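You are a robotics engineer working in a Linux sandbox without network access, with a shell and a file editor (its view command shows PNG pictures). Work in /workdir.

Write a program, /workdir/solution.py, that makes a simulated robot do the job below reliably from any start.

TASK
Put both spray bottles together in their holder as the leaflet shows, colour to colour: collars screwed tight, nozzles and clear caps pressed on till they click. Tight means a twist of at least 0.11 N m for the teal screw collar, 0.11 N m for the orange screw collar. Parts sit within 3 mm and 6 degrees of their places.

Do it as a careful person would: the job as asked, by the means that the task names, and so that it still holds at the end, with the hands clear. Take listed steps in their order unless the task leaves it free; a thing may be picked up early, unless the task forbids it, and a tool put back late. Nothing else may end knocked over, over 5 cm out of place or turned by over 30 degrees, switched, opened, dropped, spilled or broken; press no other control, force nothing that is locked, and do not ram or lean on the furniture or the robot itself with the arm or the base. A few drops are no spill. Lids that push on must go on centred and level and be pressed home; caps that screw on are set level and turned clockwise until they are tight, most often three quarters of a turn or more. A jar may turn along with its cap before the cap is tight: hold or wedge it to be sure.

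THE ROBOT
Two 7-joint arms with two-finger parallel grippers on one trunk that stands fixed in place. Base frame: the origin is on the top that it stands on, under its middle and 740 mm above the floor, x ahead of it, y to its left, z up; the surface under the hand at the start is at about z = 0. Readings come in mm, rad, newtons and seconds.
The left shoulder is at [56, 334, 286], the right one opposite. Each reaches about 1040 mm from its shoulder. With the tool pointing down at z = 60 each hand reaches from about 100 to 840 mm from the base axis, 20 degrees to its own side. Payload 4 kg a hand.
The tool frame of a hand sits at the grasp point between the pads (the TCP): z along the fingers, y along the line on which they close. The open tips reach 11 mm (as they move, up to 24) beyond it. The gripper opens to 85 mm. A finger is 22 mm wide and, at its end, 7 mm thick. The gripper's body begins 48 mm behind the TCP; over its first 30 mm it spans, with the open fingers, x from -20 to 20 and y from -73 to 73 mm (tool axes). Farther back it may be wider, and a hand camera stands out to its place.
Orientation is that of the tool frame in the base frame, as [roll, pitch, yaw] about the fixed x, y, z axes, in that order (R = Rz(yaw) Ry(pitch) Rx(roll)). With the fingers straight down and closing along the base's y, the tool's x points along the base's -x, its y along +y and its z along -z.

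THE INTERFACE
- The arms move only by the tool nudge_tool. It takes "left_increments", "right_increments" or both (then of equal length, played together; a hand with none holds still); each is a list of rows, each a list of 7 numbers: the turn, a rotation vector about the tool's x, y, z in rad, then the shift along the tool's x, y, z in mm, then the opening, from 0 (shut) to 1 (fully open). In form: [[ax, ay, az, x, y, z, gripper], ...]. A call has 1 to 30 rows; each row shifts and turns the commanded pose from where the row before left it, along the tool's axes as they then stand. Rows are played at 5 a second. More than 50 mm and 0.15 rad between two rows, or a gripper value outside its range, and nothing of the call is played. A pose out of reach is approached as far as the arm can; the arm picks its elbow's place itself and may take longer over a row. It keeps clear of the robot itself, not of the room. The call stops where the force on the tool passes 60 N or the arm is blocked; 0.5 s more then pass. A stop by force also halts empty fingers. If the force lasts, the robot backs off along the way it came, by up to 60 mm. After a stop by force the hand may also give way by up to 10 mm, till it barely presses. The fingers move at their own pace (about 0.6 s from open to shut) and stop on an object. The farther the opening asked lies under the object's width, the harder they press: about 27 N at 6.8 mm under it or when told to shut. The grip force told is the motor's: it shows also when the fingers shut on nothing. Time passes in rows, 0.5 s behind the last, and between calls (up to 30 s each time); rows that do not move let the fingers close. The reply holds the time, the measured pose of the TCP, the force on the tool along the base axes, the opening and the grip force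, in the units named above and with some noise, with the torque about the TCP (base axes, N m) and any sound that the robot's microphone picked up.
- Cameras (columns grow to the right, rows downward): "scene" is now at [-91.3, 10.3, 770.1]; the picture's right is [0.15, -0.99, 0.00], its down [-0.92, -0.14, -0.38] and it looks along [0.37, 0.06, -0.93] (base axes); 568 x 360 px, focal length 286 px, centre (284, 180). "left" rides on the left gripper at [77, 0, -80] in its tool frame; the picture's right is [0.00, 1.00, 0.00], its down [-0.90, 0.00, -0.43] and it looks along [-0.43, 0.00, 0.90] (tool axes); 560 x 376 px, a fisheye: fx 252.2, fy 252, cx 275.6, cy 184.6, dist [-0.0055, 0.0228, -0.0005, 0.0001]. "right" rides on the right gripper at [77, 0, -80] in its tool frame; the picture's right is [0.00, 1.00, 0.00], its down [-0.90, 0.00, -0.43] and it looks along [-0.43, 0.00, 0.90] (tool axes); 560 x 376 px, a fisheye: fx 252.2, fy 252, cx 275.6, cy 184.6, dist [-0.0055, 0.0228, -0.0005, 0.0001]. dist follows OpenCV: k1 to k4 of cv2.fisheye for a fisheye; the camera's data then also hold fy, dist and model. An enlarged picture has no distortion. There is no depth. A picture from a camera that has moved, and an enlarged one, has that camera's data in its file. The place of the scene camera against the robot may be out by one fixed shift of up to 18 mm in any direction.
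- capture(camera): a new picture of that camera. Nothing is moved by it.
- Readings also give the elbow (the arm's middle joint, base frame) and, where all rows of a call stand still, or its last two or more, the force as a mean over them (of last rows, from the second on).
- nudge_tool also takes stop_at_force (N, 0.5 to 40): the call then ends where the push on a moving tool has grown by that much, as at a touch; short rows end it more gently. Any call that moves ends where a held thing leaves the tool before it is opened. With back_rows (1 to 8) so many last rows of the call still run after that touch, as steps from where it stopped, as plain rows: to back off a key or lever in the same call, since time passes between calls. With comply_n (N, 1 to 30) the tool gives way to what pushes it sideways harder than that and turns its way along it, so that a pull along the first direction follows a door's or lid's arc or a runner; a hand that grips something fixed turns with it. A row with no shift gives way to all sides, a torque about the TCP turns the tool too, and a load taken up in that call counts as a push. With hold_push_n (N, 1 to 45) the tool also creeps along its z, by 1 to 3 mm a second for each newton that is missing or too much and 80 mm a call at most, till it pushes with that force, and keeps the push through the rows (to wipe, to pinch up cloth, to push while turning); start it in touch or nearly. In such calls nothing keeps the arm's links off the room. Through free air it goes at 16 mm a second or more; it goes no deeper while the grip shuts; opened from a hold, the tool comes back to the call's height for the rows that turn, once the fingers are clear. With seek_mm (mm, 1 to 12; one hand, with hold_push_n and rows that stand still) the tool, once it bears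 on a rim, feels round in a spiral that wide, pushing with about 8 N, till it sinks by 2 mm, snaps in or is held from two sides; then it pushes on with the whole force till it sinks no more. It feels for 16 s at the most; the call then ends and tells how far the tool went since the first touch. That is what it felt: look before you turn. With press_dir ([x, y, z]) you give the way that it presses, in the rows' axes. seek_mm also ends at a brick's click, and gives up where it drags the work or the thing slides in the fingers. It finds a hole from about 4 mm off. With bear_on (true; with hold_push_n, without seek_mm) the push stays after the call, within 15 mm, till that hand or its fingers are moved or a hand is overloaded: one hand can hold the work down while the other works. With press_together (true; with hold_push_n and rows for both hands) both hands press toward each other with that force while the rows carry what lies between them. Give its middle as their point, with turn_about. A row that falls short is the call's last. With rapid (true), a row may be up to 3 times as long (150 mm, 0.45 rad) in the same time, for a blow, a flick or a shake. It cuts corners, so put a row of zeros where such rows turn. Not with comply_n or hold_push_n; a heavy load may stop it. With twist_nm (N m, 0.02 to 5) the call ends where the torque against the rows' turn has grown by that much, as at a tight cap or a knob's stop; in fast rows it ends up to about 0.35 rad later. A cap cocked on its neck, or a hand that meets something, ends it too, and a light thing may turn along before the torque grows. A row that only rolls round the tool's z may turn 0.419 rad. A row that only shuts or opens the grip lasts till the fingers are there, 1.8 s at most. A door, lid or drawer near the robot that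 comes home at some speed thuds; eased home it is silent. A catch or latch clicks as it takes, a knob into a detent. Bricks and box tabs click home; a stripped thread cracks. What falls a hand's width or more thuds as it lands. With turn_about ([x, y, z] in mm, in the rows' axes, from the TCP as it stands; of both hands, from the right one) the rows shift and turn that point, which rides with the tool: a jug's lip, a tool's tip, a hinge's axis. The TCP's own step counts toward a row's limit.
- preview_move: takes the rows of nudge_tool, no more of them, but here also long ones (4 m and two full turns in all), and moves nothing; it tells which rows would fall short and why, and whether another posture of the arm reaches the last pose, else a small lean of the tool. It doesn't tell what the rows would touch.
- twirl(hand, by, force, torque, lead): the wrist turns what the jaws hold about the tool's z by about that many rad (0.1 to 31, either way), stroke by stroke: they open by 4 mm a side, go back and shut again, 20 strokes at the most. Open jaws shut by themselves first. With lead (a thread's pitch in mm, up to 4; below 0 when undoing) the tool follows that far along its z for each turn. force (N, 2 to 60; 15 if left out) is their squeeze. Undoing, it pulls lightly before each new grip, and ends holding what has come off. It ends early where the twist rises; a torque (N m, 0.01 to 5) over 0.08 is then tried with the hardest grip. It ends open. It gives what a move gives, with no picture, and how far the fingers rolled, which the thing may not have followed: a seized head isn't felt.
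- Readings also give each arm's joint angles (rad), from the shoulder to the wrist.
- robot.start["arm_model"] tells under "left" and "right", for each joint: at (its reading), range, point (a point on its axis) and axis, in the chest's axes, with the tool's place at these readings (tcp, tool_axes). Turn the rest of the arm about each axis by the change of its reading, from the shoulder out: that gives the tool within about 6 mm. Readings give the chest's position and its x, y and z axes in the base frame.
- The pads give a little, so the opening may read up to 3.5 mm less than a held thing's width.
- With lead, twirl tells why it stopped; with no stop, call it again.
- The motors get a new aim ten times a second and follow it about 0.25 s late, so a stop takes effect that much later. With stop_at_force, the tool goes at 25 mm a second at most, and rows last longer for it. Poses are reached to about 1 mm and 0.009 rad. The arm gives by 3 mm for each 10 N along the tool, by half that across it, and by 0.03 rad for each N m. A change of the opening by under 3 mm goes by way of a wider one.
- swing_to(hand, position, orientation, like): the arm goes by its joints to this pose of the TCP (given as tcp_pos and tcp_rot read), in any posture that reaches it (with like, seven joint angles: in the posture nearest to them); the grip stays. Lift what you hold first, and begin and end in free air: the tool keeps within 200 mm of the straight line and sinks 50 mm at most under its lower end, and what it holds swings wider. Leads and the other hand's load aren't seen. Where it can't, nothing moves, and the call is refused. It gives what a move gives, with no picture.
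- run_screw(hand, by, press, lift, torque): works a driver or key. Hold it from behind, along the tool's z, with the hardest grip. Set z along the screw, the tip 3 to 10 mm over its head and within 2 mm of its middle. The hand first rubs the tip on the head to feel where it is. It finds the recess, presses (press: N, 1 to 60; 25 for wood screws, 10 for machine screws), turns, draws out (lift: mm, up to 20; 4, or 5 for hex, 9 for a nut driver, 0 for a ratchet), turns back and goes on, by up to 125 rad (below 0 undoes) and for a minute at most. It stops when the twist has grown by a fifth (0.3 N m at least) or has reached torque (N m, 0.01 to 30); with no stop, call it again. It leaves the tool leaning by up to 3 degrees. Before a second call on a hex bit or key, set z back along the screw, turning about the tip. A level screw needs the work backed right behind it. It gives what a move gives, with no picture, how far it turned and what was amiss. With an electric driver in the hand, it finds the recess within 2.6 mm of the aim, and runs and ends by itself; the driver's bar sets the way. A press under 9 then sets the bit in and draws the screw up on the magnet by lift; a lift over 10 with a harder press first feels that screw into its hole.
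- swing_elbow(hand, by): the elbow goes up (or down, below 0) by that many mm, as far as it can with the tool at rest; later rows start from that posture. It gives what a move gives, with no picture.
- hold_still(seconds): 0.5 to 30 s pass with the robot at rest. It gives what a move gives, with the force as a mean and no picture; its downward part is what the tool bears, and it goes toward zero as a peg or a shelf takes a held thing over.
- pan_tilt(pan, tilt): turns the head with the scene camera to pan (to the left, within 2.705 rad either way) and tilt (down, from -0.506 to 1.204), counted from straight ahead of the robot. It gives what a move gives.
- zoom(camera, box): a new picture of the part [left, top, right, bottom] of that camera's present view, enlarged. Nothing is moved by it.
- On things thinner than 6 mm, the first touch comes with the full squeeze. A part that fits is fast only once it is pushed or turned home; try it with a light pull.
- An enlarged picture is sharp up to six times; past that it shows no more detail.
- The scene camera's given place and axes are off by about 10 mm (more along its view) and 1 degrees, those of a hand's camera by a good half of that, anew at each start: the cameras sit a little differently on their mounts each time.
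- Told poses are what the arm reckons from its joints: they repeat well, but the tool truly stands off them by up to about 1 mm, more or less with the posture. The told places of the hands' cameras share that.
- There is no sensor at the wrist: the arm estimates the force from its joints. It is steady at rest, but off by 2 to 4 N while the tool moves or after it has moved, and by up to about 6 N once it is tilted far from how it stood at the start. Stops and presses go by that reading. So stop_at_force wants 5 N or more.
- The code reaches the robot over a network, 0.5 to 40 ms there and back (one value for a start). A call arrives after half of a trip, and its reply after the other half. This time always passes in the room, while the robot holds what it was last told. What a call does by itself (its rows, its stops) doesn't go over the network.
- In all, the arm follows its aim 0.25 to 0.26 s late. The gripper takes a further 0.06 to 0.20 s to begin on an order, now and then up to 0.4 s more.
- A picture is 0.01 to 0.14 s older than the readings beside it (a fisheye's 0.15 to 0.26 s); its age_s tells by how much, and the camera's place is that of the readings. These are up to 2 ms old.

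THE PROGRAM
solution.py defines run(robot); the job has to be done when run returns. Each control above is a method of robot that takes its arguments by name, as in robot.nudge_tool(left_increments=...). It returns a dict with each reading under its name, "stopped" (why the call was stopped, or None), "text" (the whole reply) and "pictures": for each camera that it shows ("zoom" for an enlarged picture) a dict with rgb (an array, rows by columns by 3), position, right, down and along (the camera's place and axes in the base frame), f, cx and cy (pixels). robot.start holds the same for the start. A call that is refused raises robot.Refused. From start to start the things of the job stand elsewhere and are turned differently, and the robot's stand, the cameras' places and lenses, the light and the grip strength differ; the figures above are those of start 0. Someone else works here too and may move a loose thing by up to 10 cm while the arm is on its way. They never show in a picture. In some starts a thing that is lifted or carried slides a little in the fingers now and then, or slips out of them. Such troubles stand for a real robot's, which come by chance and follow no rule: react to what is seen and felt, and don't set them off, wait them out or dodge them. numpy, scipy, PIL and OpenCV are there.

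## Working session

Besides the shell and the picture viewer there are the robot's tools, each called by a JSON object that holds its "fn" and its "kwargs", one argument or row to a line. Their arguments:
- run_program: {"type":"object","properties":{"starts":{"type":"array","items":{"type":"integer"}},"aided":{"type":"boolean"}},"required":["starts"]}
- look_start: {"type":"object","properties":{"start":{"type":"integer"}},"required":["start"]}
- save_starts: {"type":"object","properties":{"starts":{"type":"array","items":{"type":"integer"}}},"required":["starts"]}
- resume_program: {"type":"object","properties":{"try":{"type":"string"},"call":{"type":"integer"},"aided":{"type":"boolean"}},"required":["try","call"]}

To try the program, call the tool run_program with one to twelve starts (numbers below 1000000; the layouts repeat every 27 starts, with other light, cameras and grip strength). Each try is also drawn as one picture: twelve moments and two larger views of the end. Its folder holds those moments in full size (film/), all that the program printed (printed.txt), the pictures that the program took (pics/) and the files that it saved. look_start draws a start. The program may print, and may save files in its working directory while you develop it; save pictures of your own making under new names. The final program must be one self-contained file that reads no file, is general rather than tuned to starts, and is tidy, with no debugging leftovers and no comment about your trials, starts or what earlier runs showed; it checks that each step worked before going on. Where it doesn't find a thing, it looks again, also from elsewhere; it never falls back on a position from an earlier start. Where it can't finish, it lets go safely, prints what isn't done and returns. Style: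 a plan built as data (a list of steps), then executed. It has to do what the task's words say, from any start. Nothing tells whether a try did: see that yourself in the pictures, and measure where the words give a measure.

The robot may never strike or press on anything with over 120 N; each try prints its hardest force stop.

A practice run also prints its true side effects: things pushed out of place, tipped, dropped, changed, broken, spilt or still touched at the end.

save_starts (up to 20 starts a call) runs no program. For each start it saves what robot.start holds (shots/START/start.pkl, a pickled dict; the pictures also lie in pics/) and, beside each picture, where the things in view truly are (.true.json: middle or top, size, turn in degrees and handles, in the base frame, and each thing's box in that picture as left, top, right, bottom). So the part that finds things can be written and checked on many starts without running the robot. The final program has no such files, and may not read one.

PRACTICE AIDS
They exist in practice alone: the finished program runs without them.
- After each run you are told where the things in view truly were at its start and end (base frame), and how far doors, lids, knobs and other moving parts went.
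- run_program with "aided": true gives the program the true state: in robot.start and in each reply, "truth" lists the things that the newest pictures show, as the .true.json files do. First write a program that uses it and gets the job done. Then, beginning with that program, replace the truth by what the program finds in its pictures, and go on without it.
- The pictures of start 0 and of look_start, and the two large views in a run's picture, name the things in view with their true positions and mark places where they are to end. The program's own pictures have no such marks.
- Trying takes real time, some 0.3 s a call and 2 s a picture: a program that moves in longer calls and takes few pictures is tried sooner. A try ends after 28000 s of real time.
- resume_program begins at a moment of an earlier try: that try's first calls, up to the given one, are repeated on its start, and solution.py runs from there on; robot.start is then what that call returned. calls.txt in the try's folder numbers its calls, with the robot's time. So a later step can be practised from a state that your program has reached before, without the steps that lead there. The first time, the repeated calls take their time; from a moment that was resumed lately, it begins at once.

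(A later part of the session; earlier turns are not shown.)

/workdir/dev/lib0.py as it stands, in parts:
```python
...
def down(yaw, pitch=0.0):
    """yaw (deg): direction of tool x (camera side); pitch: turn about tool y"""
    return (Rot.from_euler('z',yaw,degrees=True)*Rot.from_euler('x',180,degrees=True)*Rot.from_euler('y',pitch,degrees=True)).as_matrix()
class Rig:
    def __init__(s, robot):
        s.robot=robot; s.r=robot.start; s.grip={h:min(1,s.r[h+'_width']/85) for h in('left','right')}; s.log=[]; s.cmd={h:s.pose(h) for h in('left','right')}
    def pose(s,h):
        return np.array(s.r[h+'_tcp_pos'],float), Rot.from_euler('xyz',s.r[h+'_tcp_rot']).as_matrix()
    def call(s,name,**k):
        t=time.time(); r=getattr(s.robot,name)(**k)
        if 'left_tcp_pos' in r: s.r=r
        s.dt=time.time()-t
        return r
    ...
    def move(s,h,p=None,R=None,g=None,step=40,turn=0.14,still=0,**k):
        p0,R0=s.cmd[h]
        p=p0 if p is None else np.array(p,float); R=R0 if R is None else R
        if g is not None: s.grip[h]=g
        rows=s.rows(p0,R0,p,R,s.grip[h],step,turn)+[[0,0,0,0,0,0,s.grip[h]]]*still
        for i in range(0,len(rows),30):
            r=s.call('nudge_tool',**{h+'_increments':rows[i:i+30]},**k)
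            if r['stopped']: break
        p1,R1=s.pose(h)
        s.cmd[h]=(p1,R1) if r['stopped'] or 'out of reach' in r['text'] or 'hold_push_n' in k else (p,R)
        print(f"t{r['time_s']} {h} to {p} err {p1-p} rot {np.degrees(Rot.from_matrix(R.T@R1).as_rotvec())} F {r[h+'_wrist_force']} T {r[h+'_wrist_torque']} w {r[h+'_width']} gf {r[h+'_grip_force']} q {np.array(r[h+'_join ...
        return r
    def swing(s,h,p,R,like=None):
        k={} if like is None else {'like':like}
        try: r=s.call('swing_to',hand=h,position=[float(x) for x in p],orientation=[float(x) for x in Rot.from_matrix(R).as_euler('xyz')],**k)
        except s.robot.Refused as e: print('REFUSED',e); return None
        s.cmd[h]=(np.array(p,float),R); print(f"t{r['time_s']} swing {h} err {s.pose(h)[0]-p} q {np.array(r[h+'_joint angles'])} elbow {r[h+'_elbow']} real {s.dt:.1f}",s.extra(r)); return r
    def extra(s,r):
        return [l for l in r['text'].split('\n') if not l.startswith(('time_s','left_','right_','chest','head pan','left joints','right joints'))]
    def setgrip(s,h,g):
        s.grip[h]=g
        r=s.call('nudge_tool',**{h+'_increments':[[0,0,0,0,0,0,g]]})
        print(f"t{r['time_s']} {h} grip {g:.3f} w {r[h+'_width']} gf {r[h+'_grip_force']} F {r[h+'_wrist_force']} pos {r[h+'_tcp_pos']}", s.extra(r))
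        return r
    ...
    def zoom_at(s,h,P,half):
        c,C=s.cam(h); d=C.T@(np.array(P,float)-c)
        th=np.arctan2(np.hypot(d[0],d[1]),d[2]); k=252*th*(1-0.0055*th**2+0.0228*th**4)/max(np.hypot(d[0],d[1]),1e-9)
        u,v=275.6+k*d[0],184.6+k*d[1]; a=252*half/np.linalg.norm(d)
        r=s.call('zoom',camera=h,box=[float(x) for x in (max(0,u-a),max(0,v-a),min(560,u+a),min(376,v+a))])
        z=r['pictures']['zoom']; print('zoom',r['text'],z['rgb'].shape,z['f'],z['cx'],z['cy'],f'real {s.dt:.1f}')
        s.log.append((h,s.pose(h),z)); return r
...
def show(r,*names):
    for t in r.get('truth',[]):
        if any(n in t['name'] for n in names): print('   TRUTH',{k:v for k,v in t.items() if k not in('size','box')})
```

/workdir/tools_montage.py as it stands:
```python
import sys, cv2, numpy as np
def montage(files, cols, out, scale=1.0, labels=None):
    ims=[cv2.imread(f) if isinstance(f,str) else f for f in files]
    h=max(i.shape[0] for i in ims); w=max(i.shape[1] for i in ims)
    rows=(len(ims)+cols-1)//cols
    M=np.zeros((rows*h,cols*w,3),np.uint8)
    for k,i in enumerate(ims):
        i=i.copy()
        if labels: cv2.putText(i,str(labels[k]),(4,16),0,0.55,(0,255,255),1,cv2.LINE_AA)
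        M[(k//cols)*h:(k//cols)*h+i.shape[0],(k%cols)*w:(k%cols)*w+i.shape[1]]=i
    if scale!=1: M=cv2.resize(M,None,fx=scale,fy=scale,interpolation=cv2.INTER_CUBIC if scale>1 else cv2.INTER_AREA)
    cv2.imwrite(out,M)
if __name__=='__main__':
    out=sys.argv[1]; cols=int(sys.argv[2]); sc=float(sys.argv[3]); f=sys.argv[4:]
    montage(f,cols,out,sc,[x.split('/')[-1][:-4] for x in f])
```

{"fn": "run_program", "kwargs": {
  "starts": [1]
}}

```text
start 1: the program ran to its end; ended at 76 s after 52 calls; force stops 0; side effects: none; picture: runs/005_start1/film.png
truly, at the start (base frame, mm): teal spray bottle middle [449.0, -336.0, 58.0], turned -27.0 degrees; pump with dip tube middle [365.0, -305.0, 68.0], turned -90.0 degrees; orange spray bottle middle [335.0, -184.0, 58.0], turned 92.0 degrees; pump with dip tube middle [365.0, 195.0, 68.0], turned -90.0 degrees; teal screw collar middle [403.0, 4.0, 20.0], turned 177.0 degrees; black spray nozzle middle [301.0, -227.0, 16.0], turned 59.0 degrees; clear dust cap middle [227.0, -56.0, 24.0], turned -25.0 degrees; orange screw collar middle [397.0, -80.0, 20.0], turned -46.0 degrees; black spray nozzle middle [226.0, 253.0, 16.0], turned 50.0 degrees; clear dust cap middle [380.0, 291.0, 24.0], turned -134.0 degrees; spray bottle leaflet middle [656.0, 5.0, 133.0], turned -85.0 degrees; spray project board middle [365.0, -55.0, 51.0], turned -90.0 degrees; bottle holder middle [290.0, -55.0, 23.0], turned -90.0 degrees; orange sock middle [579.0, 412.0, 4.0], its own corners (two of the hem, then the upper outer ends) [[438.0, 449.0, 5.0], [571.0, 347.0, 5.0], [731.0, 419.0, 6.0], [704.0, 470.0, 7.0]], the middle of its top edge [550.0, 417.0, 1.0], 100% lying open
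truly, at the end (base frame, mm): teal spray bottle middle [449.0, -336.0, 58.0], turned -27.0 degrees; pump with dip tube middle [365.0, -305.0, 68.0], turned -90.0 degrees; orange spray bottle middle [335.0, -184.0, 58.0], turned 92.0 degrees; pump with dip tube middle [365.0, 195.0, 68.0], turned -90.0 degrees; teal screw collar middle [403.0, 4.0, 20.0], turned 177.0 degrees; black spray nozzle middle [301.0, -227.0, 16.0], turned 59.0 degrees; clear dust cap middle [227.0, -56.0, 24.0], turned -25.0 degrees; orange screw collar middle [397.0, -80.0, 20.0], turned -46.0 degrees; clear dust cap middle [380.0, 291.0, 24.0], turned -134.0 degrees; spray project board middle [365.0, -55.0, 51.0], turned -90.0 degrees; bottle holder middle [290.0, -55.0, 23.0], turned -90.0 degrees; spray bottle leaflet middle [656.0, 5.0, 133.0], turned -85.0 degrees; teal tea towel middle [307.0, 457.0, 9.0], its own corners [[204.0, 579.0, 1.0], [216.0, 335.0, 1.0], [396.0, 332.0, 2.0], [406.0, 577.0, 1.0]], 53% lying open; orange sock middle [579.0, 412.0, 4.0], its own corners (two of the hem, then the upper outer ends) [[438.0, 449.0, 5.0], [571.0, 347.0, 5.0], [731.0, 419.0, 6.0], [704.0, 470.0, 7.0]], the middle of its top edge [550.0, 417.0, 1.0], 100% lying open; orange sock middle [579.0, 500.0, 4.0], its own corners (two of the hem, then the upper outer ends) [[438.0, 537.0, 5.0], [571.0, 435.0, 5.0], [731.0, 507.0, 6.0], [704.0, 558.0, 7.0]], the middle of its top edge [550.0, 505.0, 1.0], 100% lying open
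] [-3.14, 0.002, 1.045] [-1.2, -0.9, -0.5]
t59.6 right to [ 460. -200.   45.] err [-0.7 -0.2  0.2] rot [0. 0. 0.] F [-1.6, -1.2, -0.7] T [0.03, -0.31, -0.2] w 26.1 gf 0.1 q [ 0.2   0.66 -0.16  1.93  0.18  0.57  0.56] stop None real 0.8 []
t61.9 right to [ 460. -200.   10.] err [-0.7 -0.3 22.8] rot [0. 0. 0.] F [-1.0, -0.1, 1.2] T [-0.07, -0.18, -0.12] w 26.1 gf 0.1 q [ 0.21  0.68 -0.15  1.94  0.19  0.54  0.56] stop stopped in row 9 (right hand): the force on the tool changed by as much as was asked; the commanded pose now lies on the row's line, as far along as the tool got real 3.4 ["stopped in row 9 (right hand): the force on the tool changed by as much as was asked; the commanded pose now lies on the row's line, as far along as the tool got"]
[459.5, -200.2, 32.8] [-1.1, -0.3, 0.5]
up 10 [459.5, -200.4, 43.0] [3.142, 0.0, 1.045] [-1.3, 0.2, 0.3]
t64.5 right to [ 460. -200.   45.] err [ 0.7  0.5 -0.2] rot [0. 0. 0.] F [-1.5, -1.0, 0.1] T [-0.07, -0.11, -0.32] w 50.7 gf 0.0 q [ 0.2   0.66 -0.16  1.93  0.18  0.57  0.56] stop None real 0.6 []
t67.2 right to [ 460. -200.   10.] err [ 0.   0.2 19.7] rot [0. 0. 0.] F [-0.7, -1.2, 0.5] T [0.13, -0.37, -0.16] w 50.7 gf 0.2 q [ 0.21  0.69 -0.15  1.94  0.19  0.53  0.56] stop stopped in row 11 (right hand): the force on the tool changed by as much as was asked; the commanded pose now lies on the row's line, as far along as the tool got real 4.4 ["stopped in row 11 (right hand): the force on the tool changed by as much as was asked; the commanded pose now lies on the row's line, as far along as the tool got"]
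[460.0, -199.8, 29.7] [-0.7, -1.2, 0.1]
up 10 [459.9, -199.8, 39.9] [3.142, 0.0, 1.045] [0.5, -0.4, 0.2]
t70.3 right to [ 460. -200.   45.] err [ 0.3  0.3 -0.2] rot [0. 0. 0.] F [-0.5, -0.3, -1.1] T [-0.1, -0.11, -0.12] w 84.6 gf 0.0 q [ 0.2   0.66 -0.16  1.93  0.18  0.57  0.56] stop None real 0.9 []
t74.0 right to [ 460. -200.   10.] err [0.3 0.2 9.8] rot [0. 0. 0.] F [-1.2, -0.8, 1.4] T [-0.01, -0.31, -0.11] w 85.0 gf 0.2 q [ 0.21  0.71 -0.14  1.94  0.2   0.5   0.55] stop stopped in row 16 (right hand): the force on the tool changed by as much as was asked; the commanded pose now lies on the row's line, as far along as the tool got real 4.8 ["stopped in row 16 (right hand): the force on the tool changed by as much as was asked; the commanded pose now lies on the row's line, as far along as the tool got"]
[460.3, -199.8, 19.8] [-1.1, -0.7, 1.5]
up 10 [460.0, -199.8, 29.6] [3.142, 0.0, 1.045] [-1.1, -1.3, 0.7]
```

```bash
cd /workdir; d=$(ls -d runs/* | tail -1); cut -c1-330 $d/printed.txt | sed 's/ T \[[^]]*\]//; s/ gf [0-9.]*//; s/ stop None//'; python3 tools_montage.py tmp/m.png 4 0.75 $(ls $d/pics/*.png | tail -n +4)
```

```text
[0.23, 0.632, -0.51, 1.119, 0.293, 1.461, 2.456] [0.574, 0.504, 1.201, 1.457, -0.469, 1.494, -2.522]
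t6.8 swing left err [0.6 0.2 0. ] q [-0.01  0.07 -0.17  1.82  0.01  1.26  0.36] elbow [87.0, 336.1, 705.8] real 5.2 []
t15.8 swing right err [ 0.4  0.1 -0.6] q [ 0.05  0.07 -0.11  1.82  0.01  1.26  0.36] elbow [87.0, -333.9, 706.1] real 7.3 []
t17.2 right to [ 300. -150.  260.] err [-0.6 -0.4 -0.4] rot [ 0.02 -0.11  0.09] F [0.5, -0.4, -0.1] w 85.0 q [ 0.32  0.05 -0.34  1.97  0.02  1.12 -0.14] real 1.9 []
t18.0 right to [ 300. -150.  260.] err [-0.1 -0.8 -0.1] rot [ 0.09 -0.11  0.21] F [0.9, -0.3, 0.0] w 85.0 q [ 0.32  0.05 -0.34  1.97  0.02  1.12 -0.14] real 0.7 []
t18.7 right to [ 300.  -150.   259.5] err [-0.2 -0.8  0.3] rot [ 0.09 -0.11  0.21] F [0.9, -0.3, 0.0] w 85.0 q [ 0.32  0.05 -0.34  1.97  0.02  1.12 -0.14] real 0.6 []
t19.4 right to [ 300. -150.  259.] err [-0.3  0.3 -0.5] rot [ 0.09 -0.11  0.21] F [0.5, -0.6, 0.3] w 85.0 q [ 0.32  0.06 -0.34  1.97  0.02  1.12 -0.14] real 0.6 []
t20.2 right to [ 300.  -150.   258.5] err [-0.2  0.2  0.2] rot [ 0.09 -0.11  0.21] F [0.6, -0.7, 0.5] w 85.0 q [ 0.32  0.06 -0.34  1.97  0.02  1.12 -0.14] real 0.7 []
t20.9 right to [ 300. -150.  258.] err [-0.1  0.1 -0.4] rot [ 0.09 -0.11  0.21] F [0.7, 0.0, 0.1] w 85.0 q [ 0.32  0.06 -0.34  1.98  0.02  1.11 -0.14] real 0.6 []
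t21.6 right to [ 300.  -150.   257.5] err [-0.1  0.1  0.2] rot [ 0.09 -0.11  0.21] F [0.9, 0.0, 0.0] w 85.0 q [ 0.32  0.06 -0.34  1.98  0.02  1.11 -0.14] real 1.1 []
t22.4 right to [ 300. -150.  257.] err [ 0.   0.4 -0.5] rot [ 0.09 -0.11  0.21] F [1.0, -0.2, -0.4] w 85.0 q [ 0.32  0.06 -0.34  1.98  0.02  1.11 -0.14] real 0.6 []
t23.1 right to [ 300.  -150.   256.5] err [0.  0.4 0.1] rot [ 0.09 -0.11  0.21] F [1.1, -0.3, -0.4] w 85.0 q [ 0.32  0.06 -0.34  1.98  0.02  1.11 -0.14] real 0.7 []
t23.9 right to [ 300. -150.  256.] err [ 0.   0.4 -0.4] rot [ 0.09 -0.11  0.21] F [0.9, -0.7, 0.3] w 85.0 q [ 0.32  0.06 -0.34  1.98  0.02  1.11 -0.14] real 0.7 []
t24.6 right to [ 300.  -150.   255.5] err [-0.1  0.3  0.1] rot [ 0.09 -0.11  0.21] F [1.1, -0.9, 0.0] w 85.0 q [ 0.32  0.06 -0.34  1.98  0.02  1.11 -0.14] real 0.6 []
t26.1 right to [ 300. -150.  250.] err [-0.3 -0.2  0.1] rot [ 0.09 -0.11  0.21] F [1.1, -0.1, -0.1] w 85.0 q [ 0.32  0.07 -0.34  1.99  0.02  1.09 -0.14] real 1.2 []
t27.9 right to [ 300. -150.  240.] err [0.  0.  0.1] rot [ 0.09 -0.11  0.21] F [0.0, -0.8, 0.2] w 85.0 q [ 0.32  0.08 -0.34  2.01  0.03  1.05 -0.15] real 1.8 []
t29.6 right to [ 300. -150.  230.] err [-0.1 -0.3 -0.1] rot [ 0.09 -0.11  0.21] F [-0.3, -1.1, 0.1] w 85.0 q [ 0.33  0.09 -0.34  2.04  0.04  1.02 -0.16] real 1.2 []
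t31.4 right to [ 300. -150.  220.] err [-0.3  0.   0. ] rot [ 0.09 -0.11  0.21] F [-0.3, -0.3, 0.1] w 85.0 q [ 0.33  0.11 -0.34  2.06  0.04  0.98 -0.17] real 1.5 []
t33.1 right to [ 300. -150.  210.] err [0.3 0.2 0.4] rot [ 0.09 -0.11  0.21] F [-1.7, -0.6, -0.4] w 85.0 q [ 0.33  0.13 -0.34  2.08  0.05  0.95 -0.18] real 2.0 []
t34.8 right to [ 300. -150.  200.] err [ 0.1 -0.1 -0.3] rot [ 0.09 -0.11  0.21] F [-1.1, -1.4, 0.7] w 85.0 q [ 0.34  0.14 -0.34  2.1   0.06  0.91 -0.18] real 1.3 []
t35.5 right to [ 300. -150.  200.] err [ 0.2 -0.1 -0.2] rot [ 0.09 -0.11  0.21] F [-1.2, -1.4, 0.7] w 85.0 q [ 0.34  0.14 -0.34  2.1   0.06  0.91 -0.18] real 0.7 []
t36.3 right to [ 300.02 -150.    200.  ] err [ 0.18 -0.1  -0.3 ] rot [ 0.09 -0.11  0.21] F [-1.2, -1.5, 0.7] w 85.0 q [ 0.34  0.14 -0.34  2.1   0.06  0.91 -0.18] real 0.7 []
t37.0 right to [ 300.04 -150.    200.  ] err [ 0.16 -0.1  -0.3 ] rot [ 0.09 -0.11  0.21] F [-1.3, -1.3, 0.7] w 85.0 q [ 0.34  0.14 -0.34  2.1   0.06  0.91 -0.18] real 0.6 []
t37.8 right to [ 300.06 -150.    200.  ] err [ 0.14 -0.1  -0.3 ] rot [ 0.09 -0.11  0.21] F [-1.2, -1.3, 0.8] w 85.0 q [ 0.34  0.14 -0.34  2.1   0.06  0.91 -0.18] real 1.1 []
t39.1 right to [ 330. -150.  260.] err [-0.4 -0.5 -0.1] rot [-0.09  0.23 -0.23] F [1.5, -0.8, -0.6] w 85.0 q [ 0.34  0.1  -0.27  1.91  0.04  1.13 -0.62] real 1.1 []
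t40.4 right grip 0.300 w 25.7 F [1.2, -0.5, -0.5] pos [329.6, -150.3, 260.2] []
t44.4 left to [330. 150. 290.] err [-0.2  0.2  0. ] rot [ 0.02 -0.22 -0.2 ] F [-0.1, 1.7, 1.1] w 85.0 q [-0.24  0.23  0.1   2.27 -1.02  1.36 -0.61] real 2.7 []
zoom 3.05 times; it has an f, cx and cy of its own (560, 560, 3) 768.7 234.0 62.4 real 1.2
t47.4 right to [ 330. -150.  260.] err [-0.6 -0.3  0.1] rot [ 0.09 -0.23  0.1 ] F [0.7, -0.4, 0.2] w 25.7 q [ 0.23  0.12 -0.4   1.91  0.05  1.13  0.93] real 2.3 []
zoom 3.05 times; it has an f, cx and cy of its own (560, 560, 3) 769.7 280.6 63.5 real 1.4
t51.4 left to [380. 280. 300.] err [-0.4  0.   0.2] rot [ 0.09 -0.11  0.25] F [-0.8, -0.2, 0.4] w 85.0 q [-0.    0.07 -0.17  1.82  0.01  1.26  0.36] real 2.8 []
t52.9 right to [ 460. -200.  200.] err [ 0.2 -0.7  0. ] rot [ 0.21 -0.23  0.01] F [-0.2, -0.5, -1.7] w 25.7 q [ 0.15  0.39 -0.22  1.75  0.1   1.02  0.64] real 1.9 []
t54.2 right to [ 460. -200.   45.] err [ 0.1 -0.2 -0.8] rot [ 0.21 -0.23  0.13] F [0.1, -1.4, -1.0] w 0.0 q [ 0.2   0.66 -0.16  1.93  0.18  0.57  0.57] real 1.3 []
t56.5 right to [ 460. -200.   10.] err [-0.6 -0.3 22.9] rot [ 0.09 -0.11  0.13] F [-0.3, -1.0, 1.0] w 0.0 q [ 0.21  0.68 -0.15  1.94  0.19  0.54  0.56] stop stopped in row 9 (right hand): the force on the tool changed by as much as was asked; the commanded pose now lies on the row's line, as far al
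[459.6, -200.2, 32.9] [-0.2, -1.1, 0.4]
up 10 [460.4, -200.2, 42.8] [-3.14, 0.002, 1.045] [-1.2, -0.9, -0.5]
t59.6 right to [ 460. -200.   45.] err [-0.7 -0.2  0.2] rot [0. 0. 0.] F [-1.6, -1.2, -0.7] w 26.1 q [ 0.2   0.66 -0.16  1.93  0.18  0.57  0.56] real 0.8 []
t61.9 right to [ 460. -200.   10.] err [-0.7 -0.3 22.8] rot [0. 0. 0.] F [-1.0, -0.1, 1.2] w 26.1 q [ 0.21  0.68 -0.15  1.94  0.19  0.54  0.56] stop stopped in row 9 (right hand): the force on the tool changed by as much as was asked; the commanded pose now lies on the row's line, as far along as t
[459.5, -200.2, 32.8] [-1.1, -0.3, 0.5]
up 10 [459.5, -200.4, 43.0] [3.142, 0.0, 1.045] [-1.3, 0.2, 0.3]
t64.5 right to [ 460. -200.   45.] err [ 0.7  0.5 -0.2] rot [0. 0. 0.] F [-1.5, -1.0, 0.1] w 50.7 q [ 0.2   0.66 -0.16  1.93  0.18  0.57  0.56] real 0.6 []
t67.2 right to [ 460. -200.   10.] err [ 0.   0.2 19.7] rot [0. 0. 0.] F [-0.7, -1.2, 0.5] w 50.7 q [ 0.21  0.69 -0.15  1.94  0.19  0.53  0.56] stop stopped in row 11 (right hand): the force on the tool changed by as much as was asked; the commanded pose now lies on the row's line, as far along as t
[460.0, -199.8, 29.7] [-0.7, -1.2, 0.1]
up 10 [459.9, -199.8, 39.9] [3.142, 0.0, 1.045] [0.5, -0.4, 0.2]
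t70.3 right to [ 460. -200.   45.] err [ 0.3  0.3 -0.2] rot [0. 0. 0.] F [-0.5, -0.3, -1.1] w 84.6 q [ 0.2   0.66 -0.16  1.93  0.18  0.57  0.56] real 0.9 []
t74.0 right to [ 460. -200.   10.] err [0.3 0.2 9.8] rot [0. 0. 0.] F [-1.2, -0.8, 1.4] w 85.0 q [ 0.21  0.71 -0.14  1.94  0.2   0.5   0.55] stop stopped in row 16 (right hand): the force on the tool changed by as much as was asked; the commanded pose now lies on the row's line, as far along as the
[460.3, -199.8, 19.8] [-1.1, -0.7, 1.5]
up 10 [460.0, -199.8, 29.6] [3.142, 0.0, 1.045] [-1.1, -1.3, 0.7]
```

View /workdir/tmp/m.png

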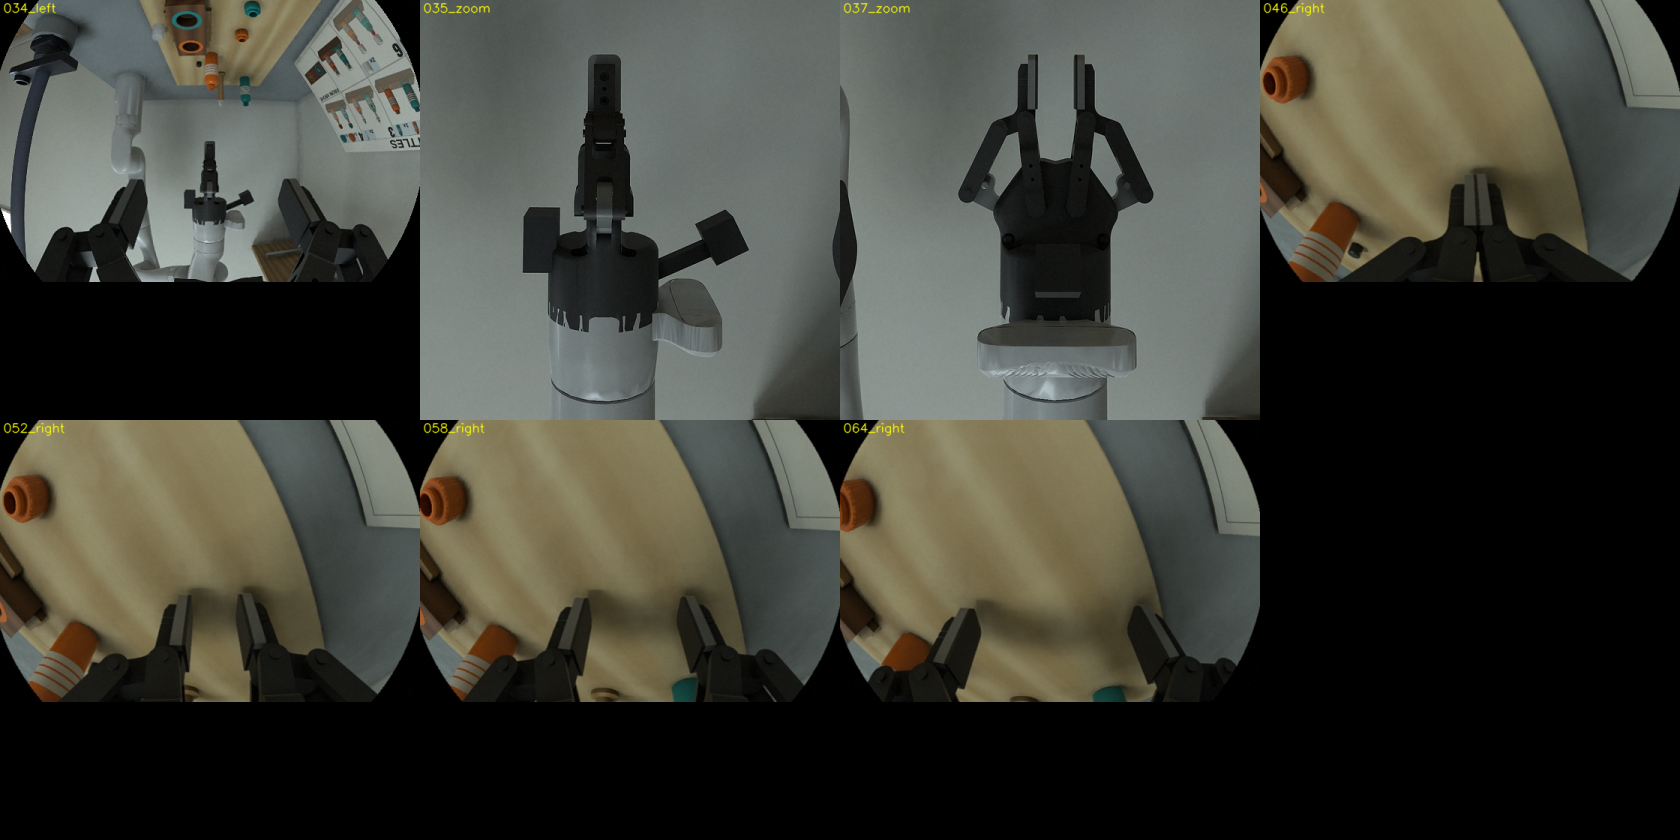

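```bash
cd /workdir; python3 - <<'E'
s=open('dev/lib0.py').read()
s=s.replace("""print(f"t{r['time_s']} {h} to {p} err {p1-p} rot {np.degrees(Rot.from_matrix(R.T@R1).as_rotvec())} F {r[h+'_wrist_force']} T {r[h+'_wrist_torque']} w {r[h+'_width']} gf {r[h+'_grip_force']} q {np.array(r[h+'_joint angles'])} stop {r['stopped']} real {s.dt:.1f}", s.extra(r))""",
"""if k or s.extra(r) or s.verbose: print(f"#{s.n} t{r['time_s']} {h} at {p1} err {p1-p} F {r[h+'_wrist_force']} Tz {r[h+'_wrist_torque'][2]} w {r[h+'_width']}", s.extra(r))""")
s=s.replace("s.log=[];","s.log=[]; s.verbose=False; s.n=0;")
s=s.replace("t=time.time(); r=getattr","s.n+=1; t=time.time(); r=getattr")
s=s.replace("""; print('zoom',r['text'],z['rgb'].shape,z['f'],z['cx'],z['cy'],f'real {s.dt:.1f}')""","")
s=s.replace("return [l for l in","return [l[:260] for l in")
s=s.replace("""print('   TRUTH',{k:v for k,v in t.items() if k not in('size','box')})""","""print('   TRUTH',*[v for k,v in t.items() if k not in('size','box')])""")
open('dev/lib0.py','w').write(s)
E
cat > dev/e3.py <<'E'
def run(robot):
    g=Rig(robot); h='right'
    g.swing('left',[380,280,300],down(-30),[0.1,0.3,0,1.6,0,1.2,0])
    g.swing('right',[380,-280,300],down(30),[0.1,0.3,0,1.6,0,1.2,0])
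    g.verbose=True
    g.move('left',[290,100,200],down(-90,45))
    g.move('left',[290,60,75],down(-90,88))
    print(g.r['left_joint angles'],g.r['left_elbow'])
    g.verbose=False
    H=np.array([290,-100.])
    def side(z,half=35,*n): 
        r=g.zoom_at('left',[*H,z],half); show(r,*n)
    R=down(0)
    g.move(h,[335,-184,200],R,g=0.6); g.move(h,[335,-184,90]); g.setgrip(h,0.3)
    g.move(h,[335,-184,140]); g.move(h,[*H,140],still=1); g.zoom_at(h,[*H,100],50)
    g.move(h,[*H,122]); g.move(h,[*H,85],step=4,stop_at_force=8); g.setgrip(h,0.55); g.move(h,[*H,230]); side(100,30,'orange spray')
    R=down(90)
    g.move(h,[365,-305,200],R,g=0.4); g.move(h,[365,-305,129]); g.setgrip(h,0.03); g.zoom_at(h,[365,-305,110],30)
    g.move(h,[365,-305,245]); g.move(h,[*H,245],down(0),still=1); side(175,65,'pump'); g.zoom_at(h,[*H,150],60)
    g.move(h,[*H,165],step=10,stop_at_force=8); side(130,40)
    g.move(h,[*H,125],step=4,stop_at_force=8); g.setgrip(h,0.3); g.move(h,[*H,200],still=1); side(120,25,'pump'); g.zoom_at(h,[*H,120],20)
    g.move(h,[397,-80,200],g=0.55); g.move(h,[397,-80,35.5]); g.setgrip(h,0.22)
    g.move(h,[397,-80,175]); g.move(h,[*H,175],still=1); side(135,35,'orange screw'); g.zoom_at(h,[*H,140],35)
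    g.move(h,[*H,120],step=3,stop_at_force=6); side(120,25,'orange screw')
    pickle.dump(g.log,open('log.pkl','wb'))
E
cat dev/lib0.py dev/e3.py > solution.py; cat > last.sh <<'E'
#!/bin/bash
d=$(ls -d /workdir/runs/* | tail -1); echo $d; cut -c1-${1:-400} $d/printed.txt
E
chmod +x last.sh
```

```text
(no output)
```

{"fn": "run_program", "kwargs": {
  "starts": [1],
  "aided": true
}}

```text
start 1: the program ran to its end; ended at 63 s after 39 calls; force stops 0; side effects: ms collar orange is still touched; picture: runs/006_start1/film.png
truly, at the start (base frame, mm): teal spray bottle middle [449.0, -336.0, 58.0], turned -27.0 degrees; pump with dip tube middle [365.0, -305.0, 68.0], turned -90.0 degrees; orange spray bottle middle [335.0, -184.0, 58.0], turned 92.0 degrees; pump with dip tube middle [365.0, 195.0, 68.0], turned -90.0 degrees; teal screw collar middle [403.0, 4.0, 20.0], turned 177.0 degrees; black spray nozzle middle [301.0, -227.0, 16.0], turned 59.0 degrees; clear dust cap middle [227.0, -56.0, 24.0], turned -25.0 degrees; orange screw collar middle [397.0, -80.0, 20.0], turned -46.0 degrees; black spray nozzle middle [226.0, 253.0, 16.0], turned 50.0 degrees; clear dust cap middle [380.0, 291.0, 24.0], turned -134.0 degrees; spray bottle leaflet middle [656.0, 5.0, 133.0], turned -85.0 degrees; spray project board middle [365.0, -55.0, 51.0], turned -90.0 degrees; bottle holder middle [290.0, -55.0, 23.0], turned -90.0 degrees; orange sock middle [579.0, 412.0, 4.0], its own corners (two of the hem, then the upper outer ends) [[438.0, 449.0, 5.0], [571.0, 347.0, 5.0], [731.0, 419.0, 6.0], [704.0, 470.0, 7.0]], the middle of its top edge [550.0, 417.0, 1.0], 100% lying open
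truly, at the end (base frame, mm): teal spray bottle middle [449.0, -336.0, 58.0], turned -27.0 degrees; pump with dip tube middle [290.0, -101.0, 80.0], turned -180.0 degrees; orange spray bottle middle [291.0, -100.0, 64.0], turned 93.0 degrees; pump with dip tube middle [365.0, 195.0, 68.0], turned -90.0 degrees; teal screw collar middle [403.0, 4.0, 20.0], turned 177.0 degrees; black spray nozzle middle [301.0, -227.0, 16.0], turned 59.0 degrees; clear dust cap middle [227.0, -56.0, 24.0], turned -25.0 degrees; orange screw collar middle [290.0, -100.0, 120.0], turned -46.0 degrees; black spray nozzle middle [226.0, 253.0, 16.0], turned 50.0 degrees; clear dust cap middle [380.0, 291.0, 24.0], turned -134.0 degrees; bottle holder middle [290.0, -55.0, 23.0], turned -90.0 degrees; spray project board middle [365.0, -55.0, 51.0], turned -90.0 degrees; spray bottle leaflet middle [656.0, 5.0, 133.0], turned -85.0 degrees; teal tea towel middle [307.0, 457.0, 9.0], its own corners [[204.0, 579.0, 1.0], [216.0, 335.0, 1.0], [396.0, 332.0, 2.0], [406.0, 577.0, 1.0]], 53% lying open
t6.8 swing left err [-0.1  0.3 -0.2] q [-0.04  0.07 -0.2   1.82  0.02  1.26  0.35] elbow [86.0, 337.1, 705.8] real 5.6 []
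t15.8 swing right err [ 0.4 -0.6 -0.1] q [-0.02  0.07 -0.19  1.82  0.02  1.26  0.35] elbow [85.9, -336.0, 706.2] real 6.3 []
#3 t18.6 left at [290.2 100.1 200.2] err [0.2 0.1 0.2] F [1.7, 0.6, 1.6] Tz -0.09 w 85.0 []
#4 t22.3 left at [289.3  60.3  74.9] err [-0.7  0.3 -0.1] F [0.8, 0.3, 3.0] Tz -0.03 w 85.0 []
[-1.045, 1.929, -0.895, 2.307, -0.283, 0.195, 2.595] [250.9, 675.7, 143.0]
t26.3 right grip 0.300 w 33.9 gf 30.4 F [-0.4, -1.3, -0.8] pos [334.1, -184.0, 89.8] []
#12 t31.6 right at [289.8 -99.8  95.9] err [-0.2  0.2 10.9] F [-0.2, 0.0, 1.3] Tz -0.03 w 33.9 ["stopped in row 9 (right hand): the force on the tool changed by as much as was asked; the commanded pose now lies on the row's line, as far along as the tool got"]
t32.6 right grip 0.550 w 46.8 gf 0.0 F [-0.5, 0.1, 0.5] pos [289.8, -99.9, 95.8] []
   TRUTH orange spray bottle [290.0, -100.0, 64.0] 92.0 0 [15.0, 113.0]
t39.3 right grip 0.030 w 12.1 gf 26.6 F [0.4, -1.2, 0.2] pos [364.6, -305.1, 128.6] []
   TRUTH pump with dip tube [290.0, -100.0, 184.0] -180.0 0 [129.0, 239.0]
   TRUTH pump with dip tube [365.0, 195.0, 68.0] -90.0 0 [13.0, 123.0]
#24 t47.5 right at [289.8 -99.9 165.2] err [-0.2  0.1  0.2] F [0.3, -0.3, 0.4] Tz 0.02 w 12.1 []
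#26 t49.8 right at [290.7 -99.7 140.7] err [ 0.7  0.3 15.7] F [-0.1, -0.9, 0.2] Tz -0.16 w 12.1 ["stopped in row 9 (right hand): the force on the tool changed by as much as was asked; the commanded pose now lies on the row's line, as far along as the tool got"]
t50.7 right grip 0.300 w 25.7 gf 0.1 F [-0.2, -0.5, -0.8] pos [290.2, -100.2, 140.8] []
   TRUTH pump with dip tube [290.0, -100.0, 80.0] 180.0 0 [25.0, 135.0]
   TRUTH pump with dip tube [365.0, 195.0, 68.0] -90.0 0 [13.0, 123.0]
t56.2 right grip 0.220 w 27.3 gf 30.4 F [-0.1, -0.2, 0.8] pos [396.5, -80.7, 35.3] []
   TRUTH orange screw collar [290.0, -101.0, 160.0] -46.0 1 [149.0, 171.0]
#38 t62.8 right at [ 289.1 -100.1  135.1] err [-0.9 -0.1 15.1] F [-0.8, -1.9, 0.3] Tz -0.06 w 27.3 ["stopped in row 16 (right hand): the force on the tool changed by as much as was asked; the commanded pose now lies on the row's line, as far along as the tool got"]
   TRUTH orange screw collar [290.0, -100.0, 120.0] -46.0 0 [109.0, 131.0]
```

```bash
cd /workdir; ./last.sh 250 | head -22; d=$(ls -d runs/* | tail -1); python3 tools_montage.py tmp/m.png 4 0.7 $(ls $d/pics/*.png | tail -n +4)
```

```text
/workdir/runs/006_start1
t6.8 swing left err [-0.1  0.3 -0.2] q [-0.04  0.07 -0.2   1.82  0.02  1.26  0.35] elbow [86.0, 337.1, 705.8] real 5.6 []
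t15.8 swing right err [ 0.4 -0.6 -0.1] q [-0.02  0.07 -0.19  1.82  0.02  1.26  0.35] elbow [85.9, -336.0, 706.2] real 6.3 []
#3 t18.6 left at [290.2 100.1 200.2] err [0.2 0.1 0.2] F [1.7, 0.6, 1.6] Tz -0.09 w 85.0 []
#4 t22.3 left at [289.3  60.3  74.9] err [-0.7  0.3 -0.1] F [0.8, 0.3, 3.0] Tz -0.03 w 85.0 []
[-1.045, 1.929, -0.895, 2.307, -0.283, 0.195, 2.595] [250.9, 675.7, 143.0]
t26.3 right grip 0.300 w 33.9 gf 30.4 F [-0.4, -1.3, -0.8] pos [334.1, -184.0, 89.8] []
#12 t31.6 right at [289.8 -99.8  95.9] err [-0.2  0.2 10.9] F [-0.2, 0.0, 1.3] Tz -0.03 w 33.9 ["stopped in row 9 (right hand): the force on the tool changed by as much as was asked; the commanded pose now lies on the row's line, as far along as the 
t32.6 right grip 0.550 w 46.8 gf 0.0 F [-0.5, 0.1, 0.5] pos [289.8, -99.9, 95.8] []
   TRUTH orange spray bottle [290.0, -100.0, 64.0] 92.0 0 [15.0, 113.0]
t39.3 right grip 0.030 w 12.1 gf 26.6 F [0.4, -1.2, 0.2] pos [364.6, -305.1, 128.6] []
   TRUTH pump with dip tube [290.0, -100.0, 184.0] -180.0 0 [129.0, 239.0]
   TRUTH pump with dip tube [365.0, 195.0, 68.0] -90.0 0 [13.0, 123.0]
#24 t47.5 right at [289.8 -99.9 165.2] err [-0.2  0.1  0.2] F [0.3, -0.3, 0.4] Tz 0.02 w 12.1 []
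#26 t49.8 right at [290.7 -99.7 140.7] err [ 0.7  0.3 15.7] F [-0.1, -0.9, 0.2] Tz -0.16 w 12.1 ["stopped in row 9 (right hand): the force on the tool changed by as much as was asked; the commanded pose now lies on the row's line, as far along as the
t50.7 right grip 0.300 w 25.7 gf 0.1 F [-0.2, -0.5, -0.8] pos [290.2, -100.2, 140.8] []
   TRUTH pump with dip tube [290.0, -100.0, 80.0] 180.0 0 [25.0, 135.0]
   TRUTH pump with dip tube [365.0, 195.0, 68.0] -90.0 0 [13.0, 123.0]
t56.2 right grip 0.220 w 27.3 gf 30.4 F [-0.1, -0.2, 0.8] pos [396.5, -80.7, 35.3] []
   TRUTH orange screw collar [290.0, -101.0, 160.0] -46.0 1 [149.0, 171.0]
#38 t62.8 right at [ 289.1 -100.1  135.1] err [-0.9 -0.1 15.1] F [-0.8, -1.9, 0.3] Tz -0.06 w 27.3 ["stopped in row 16 (right hand): the force on the tool changed by as much as was asked; the commanded pose now lies on the row's line, as far along as
   TRUTH orange screw collar [290.0, -100.0, 120.0] -46.0 0 [109.0, 131.0]
```

View /workdir/tmp/m.png

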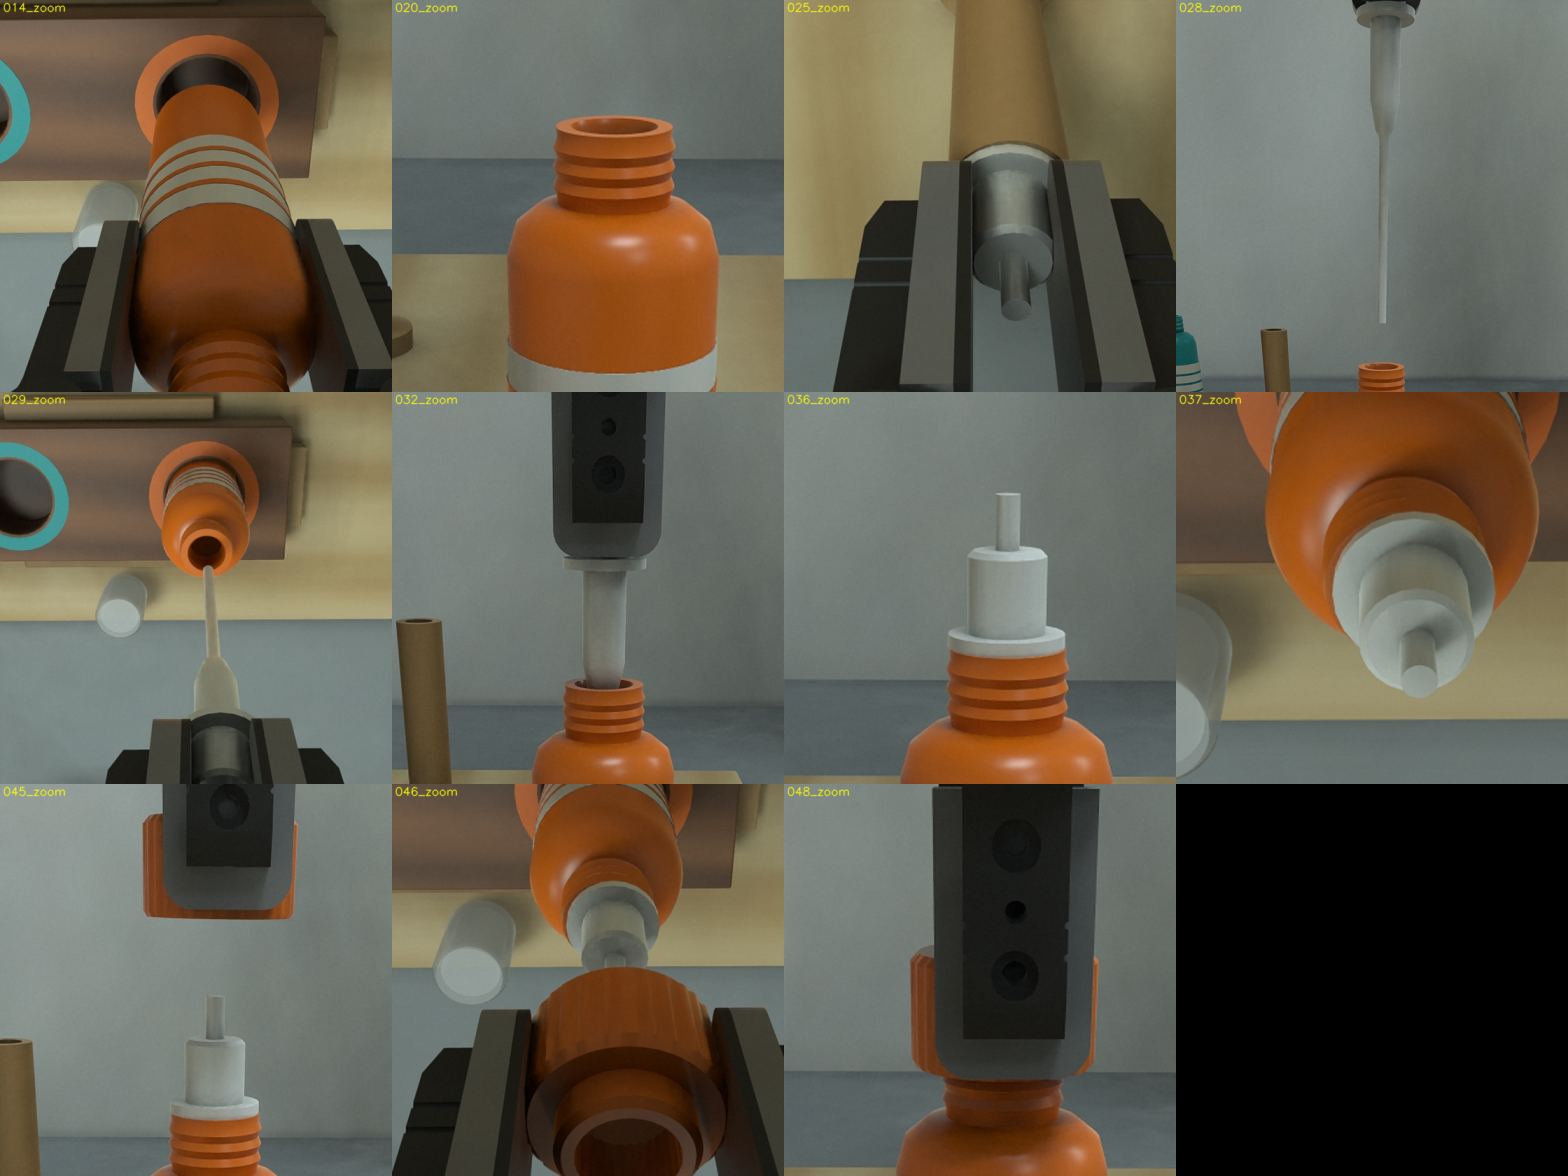

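```bash
cd /workdir; tail -3 runs/006_start1/calls.txt; python3 - <<'E'
s=open('dev/lib0.py').read()
s=s.replace("s.robot=robot; s.r=robot.start;","s.robot=robot; s.r=robot.start if 'left_tcp_pos' in robot.start else robot.hold_still(seconds=0.5);")
open('dev/lib0.py','w').write(s)
E
cat > dev/e4.py <<'E'
def run(robot):
    g=Rig(robot); h='right'; g.grip[h]=0.22
    H=np.array([290,-100.])
    def side(z,half=35,*n): 
        r=g.zoom_at('left',[*H,z],half); show(r,*n)
    for i in range(4):
        r=g.call('twirl',hand=h,by=3.0,force=15,torque=0.15,lead=3)
        print(r['time_s'],r['right_tcp_pos'],r['right_tcp_rot'],r['right_width'],r['right_joint angles'][6],r['stopped'],g.extra(r),g.dt); side(120,25,'orange s')
E
cat dev/lib0.py dev/e4.py > solution.py
```

```text
37 59.0 s zoom
38 62.8 s nudge_tool
39 62.8 s zoom
```

{"fn": "resume_program", "kwargs": {
  "try": "006_start1",
  "call": 39,
  "aided": true
}}

```text
start 1: the program ran to its end; ended at 146 s after 8 calls; force stops 0; side effects: none; picture: runs/007_start1/film.png
truly, at the start (base frame, mm): teal spray bottle middle [449.0, -336.0, 58.0], turned -27.0 degrees; pump with dip tube middle [365.0, -305.0, 68.0], turned -90.0 degrees; orange spray bottle middle [335.0, -184.0, 58.0], turned 92.0 degrees; pump with dip tube middle [365.0, 195.0, 68.0], turned -90.0 degrees; teal screw collar middle [403.0, 4.0, 20.0], turned 177.0 degrees; black spray nozzle middle [301.0, -227.0, 16.0], turned 59.0 degrees; clear dust cap middle [227.0, -56.0, 24.0], turned -25.0 degrees; orange screw collar middle [397.0, -80.0, 20.0], turned -46.0 degrees; black spray nozzle middle [226.0, 253.0, 16.0], turned 50.0 degrees; clear dust cap middle [380.0, 291.0, 24.0], turned -134.0 degrees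; spray bottle leaflet middle [656.0, 5.0, 133.0], turned -85.0 degrees; spray project board middle [365.0, -55.0, 51.0], turned -90.0 degrees; bottle holder middle [290.0, -55.0, 23.0], turned -90.0 degrees; orange sock middle [579.0, 412.0, 4.0], its own corners (two of the hem, then the upper outer ends) [[438.0, 449.0, 5.0], [571.0, 347.0, 5.0], [731.0, 419.0, 6.0], [704.0, 470.0, 7.0]], the middle of its top edge [550.0, 417.0, 1.0], 100% lying open
truly, at the end (base frame, mm): teal spray bottle middle [449.0, -336.0, 58.0], turned -27.0 degrees; pump with dip tube middle [291.0, -99.0, 80.0], turned -123.0 degrees; orange spray bottle middle [290.0, -99.0, 64.0], turned 150.0 degrees; pump with dip tube middle [365.0, 195.0, 68.0], turned -90.0 degrees; teal screw collar middle [403.0, 4.0, 20.0], turned 177.0 degrees; black spray nozzle middle [301.0, -227.0, 16.0], turned 59.0 degrees; clear dust cap middle [227.0, -56.0, 24.0], turned -25.0 degrees; orange screw collar middle [290.0, -99.0, 120.0], turned -14.0 degrees; black spray nozzle middle [226.0, 253.0, 16.0], turned 50.0 degrees; clear dust cap middle [380.0, 291.0, 24.0], turned -134.0 degrees; bottle holder middle [290.0, -55.0, 23.0], turned -90.0 degrees; spray project board middle [365.0, -55.0, 51.0], turned -90.0 degrees; spray bottle leaflet middle [656.0, 5.0, 133.0], turned -85.0 degrees; teal tea towel middle [307.0, 457.0, 9.0], its own corners [[204.0, 579.0, 1.0], [216.0, 335.0, 1.0], [396.0, 332.0, 2.0], [406.0, 577.0, 1.0]], 53% lying open
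72.5 [289.5, -100.5, 133.7] [3.14, 0.005, -3.002] 41.3 -3.061 None ['fingers rolled: 3.002', 'strokes: 2'] 21.8136088848114
   TRUTH orange spray bottle [289.0, -101.0, 64.0] -57.0 0 [15.0, 113.0]
   TRUTH orange screw collar [289.0, -101.0, 120.0] 141.0 0 [109.0, 131.0]
97.8 [289.5, -99.5, 133.8] [3.14, 0.002, -2.869] 41.3 -2.705 None ['fingers rolled: 3.002', 'strokes: 3'] 37.435134410858154
   TRUTH orange spray bottle [291.0, -100.0, 64.0] 133.0 0 [15.0, 113.0]
   TRUTH orange screw collar [291.0, -100.0, 120.0] -31.0 0 [109.0, 131.0]
121.5 [289.1, -99.0, 133.4] [3.142, 0.008, -2.724] 41.3 -2.543 None ['fingers rolled: 3.002', 'strokes: 3'] 35.25005269050598
   TRUTH orange spray bottle [289.0, -100.0, 64.0] -39.0 0 [15.0, 113.0]
   TRUTH orange screw collar [289.0, -100.0, 120.0] 158.0 0 [109.0, 131.0]
146.2 [289.6, -100.2, 133.3] [-3.131, 0.014, -2.592] 41.3 -2.388 None ['fingers rolled: 3.002', 'strokes: 3'] 34.10911154747009
   TRUTH orange spray bottle [290.0, -99.0, 64.0] 150.0 0 [15.0, 113.0]
   TRUTH orange screw collar [290.0, -99.0, 120.0] -14.0 0 [109.0, 131.0]
```

```bash
cd /workdir; cat > dev/e4.py <<'E'
def run(robot):
    g=Rig(robot); h='right'; g.grip[h]=0.22
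    H=np.array([290,-100.])
    def side(z,half=35,*n): 
        r=g.zoom_at('left',[*H,z],half); show(r,*n)
    def tr(r): return [(t['centre'],t['yaw'],t['tilt']) for t in r['truth'] if 'orange s' in t['name'] and 'sock' not in t['name']]
    g.verbose=True
    g.move('left',[290,-92,72],down(-90,88),g=0.7); g.setgrip('left',0.3); side(110,40,'orange s')
    p,_=g.cmd[h]
    for stroke in range(3):
        g.setgrip(h,0.45)
        for y in ((90,140) if stroke==0 else (-60,40,140)): g.move(h,None,down(y),turn=0.4)
        g.setgrip(h,0.22)
        for i in range(10):
            r=g.call('nudge_tool',right_increments=[[0,0,0.25,0,0,0,0.22]]*2,hold_push_n=6)
            print(g.n,r['time_s'],r['right_tcp_pos'],r['right_joint angles'][6],'T',r['right_wrist_torque'][2],r['left_wrist_torque'][2],'F',r['right_wrist_force'],r['right_width'],tr(r),g.extra(r),round(g.dt,1))
        side(110,40)
        g.cmd[h]=g.pose(h)
E
cat dev/lib0.py dev/e4.py > solution.py
```

```text
(no output)
```

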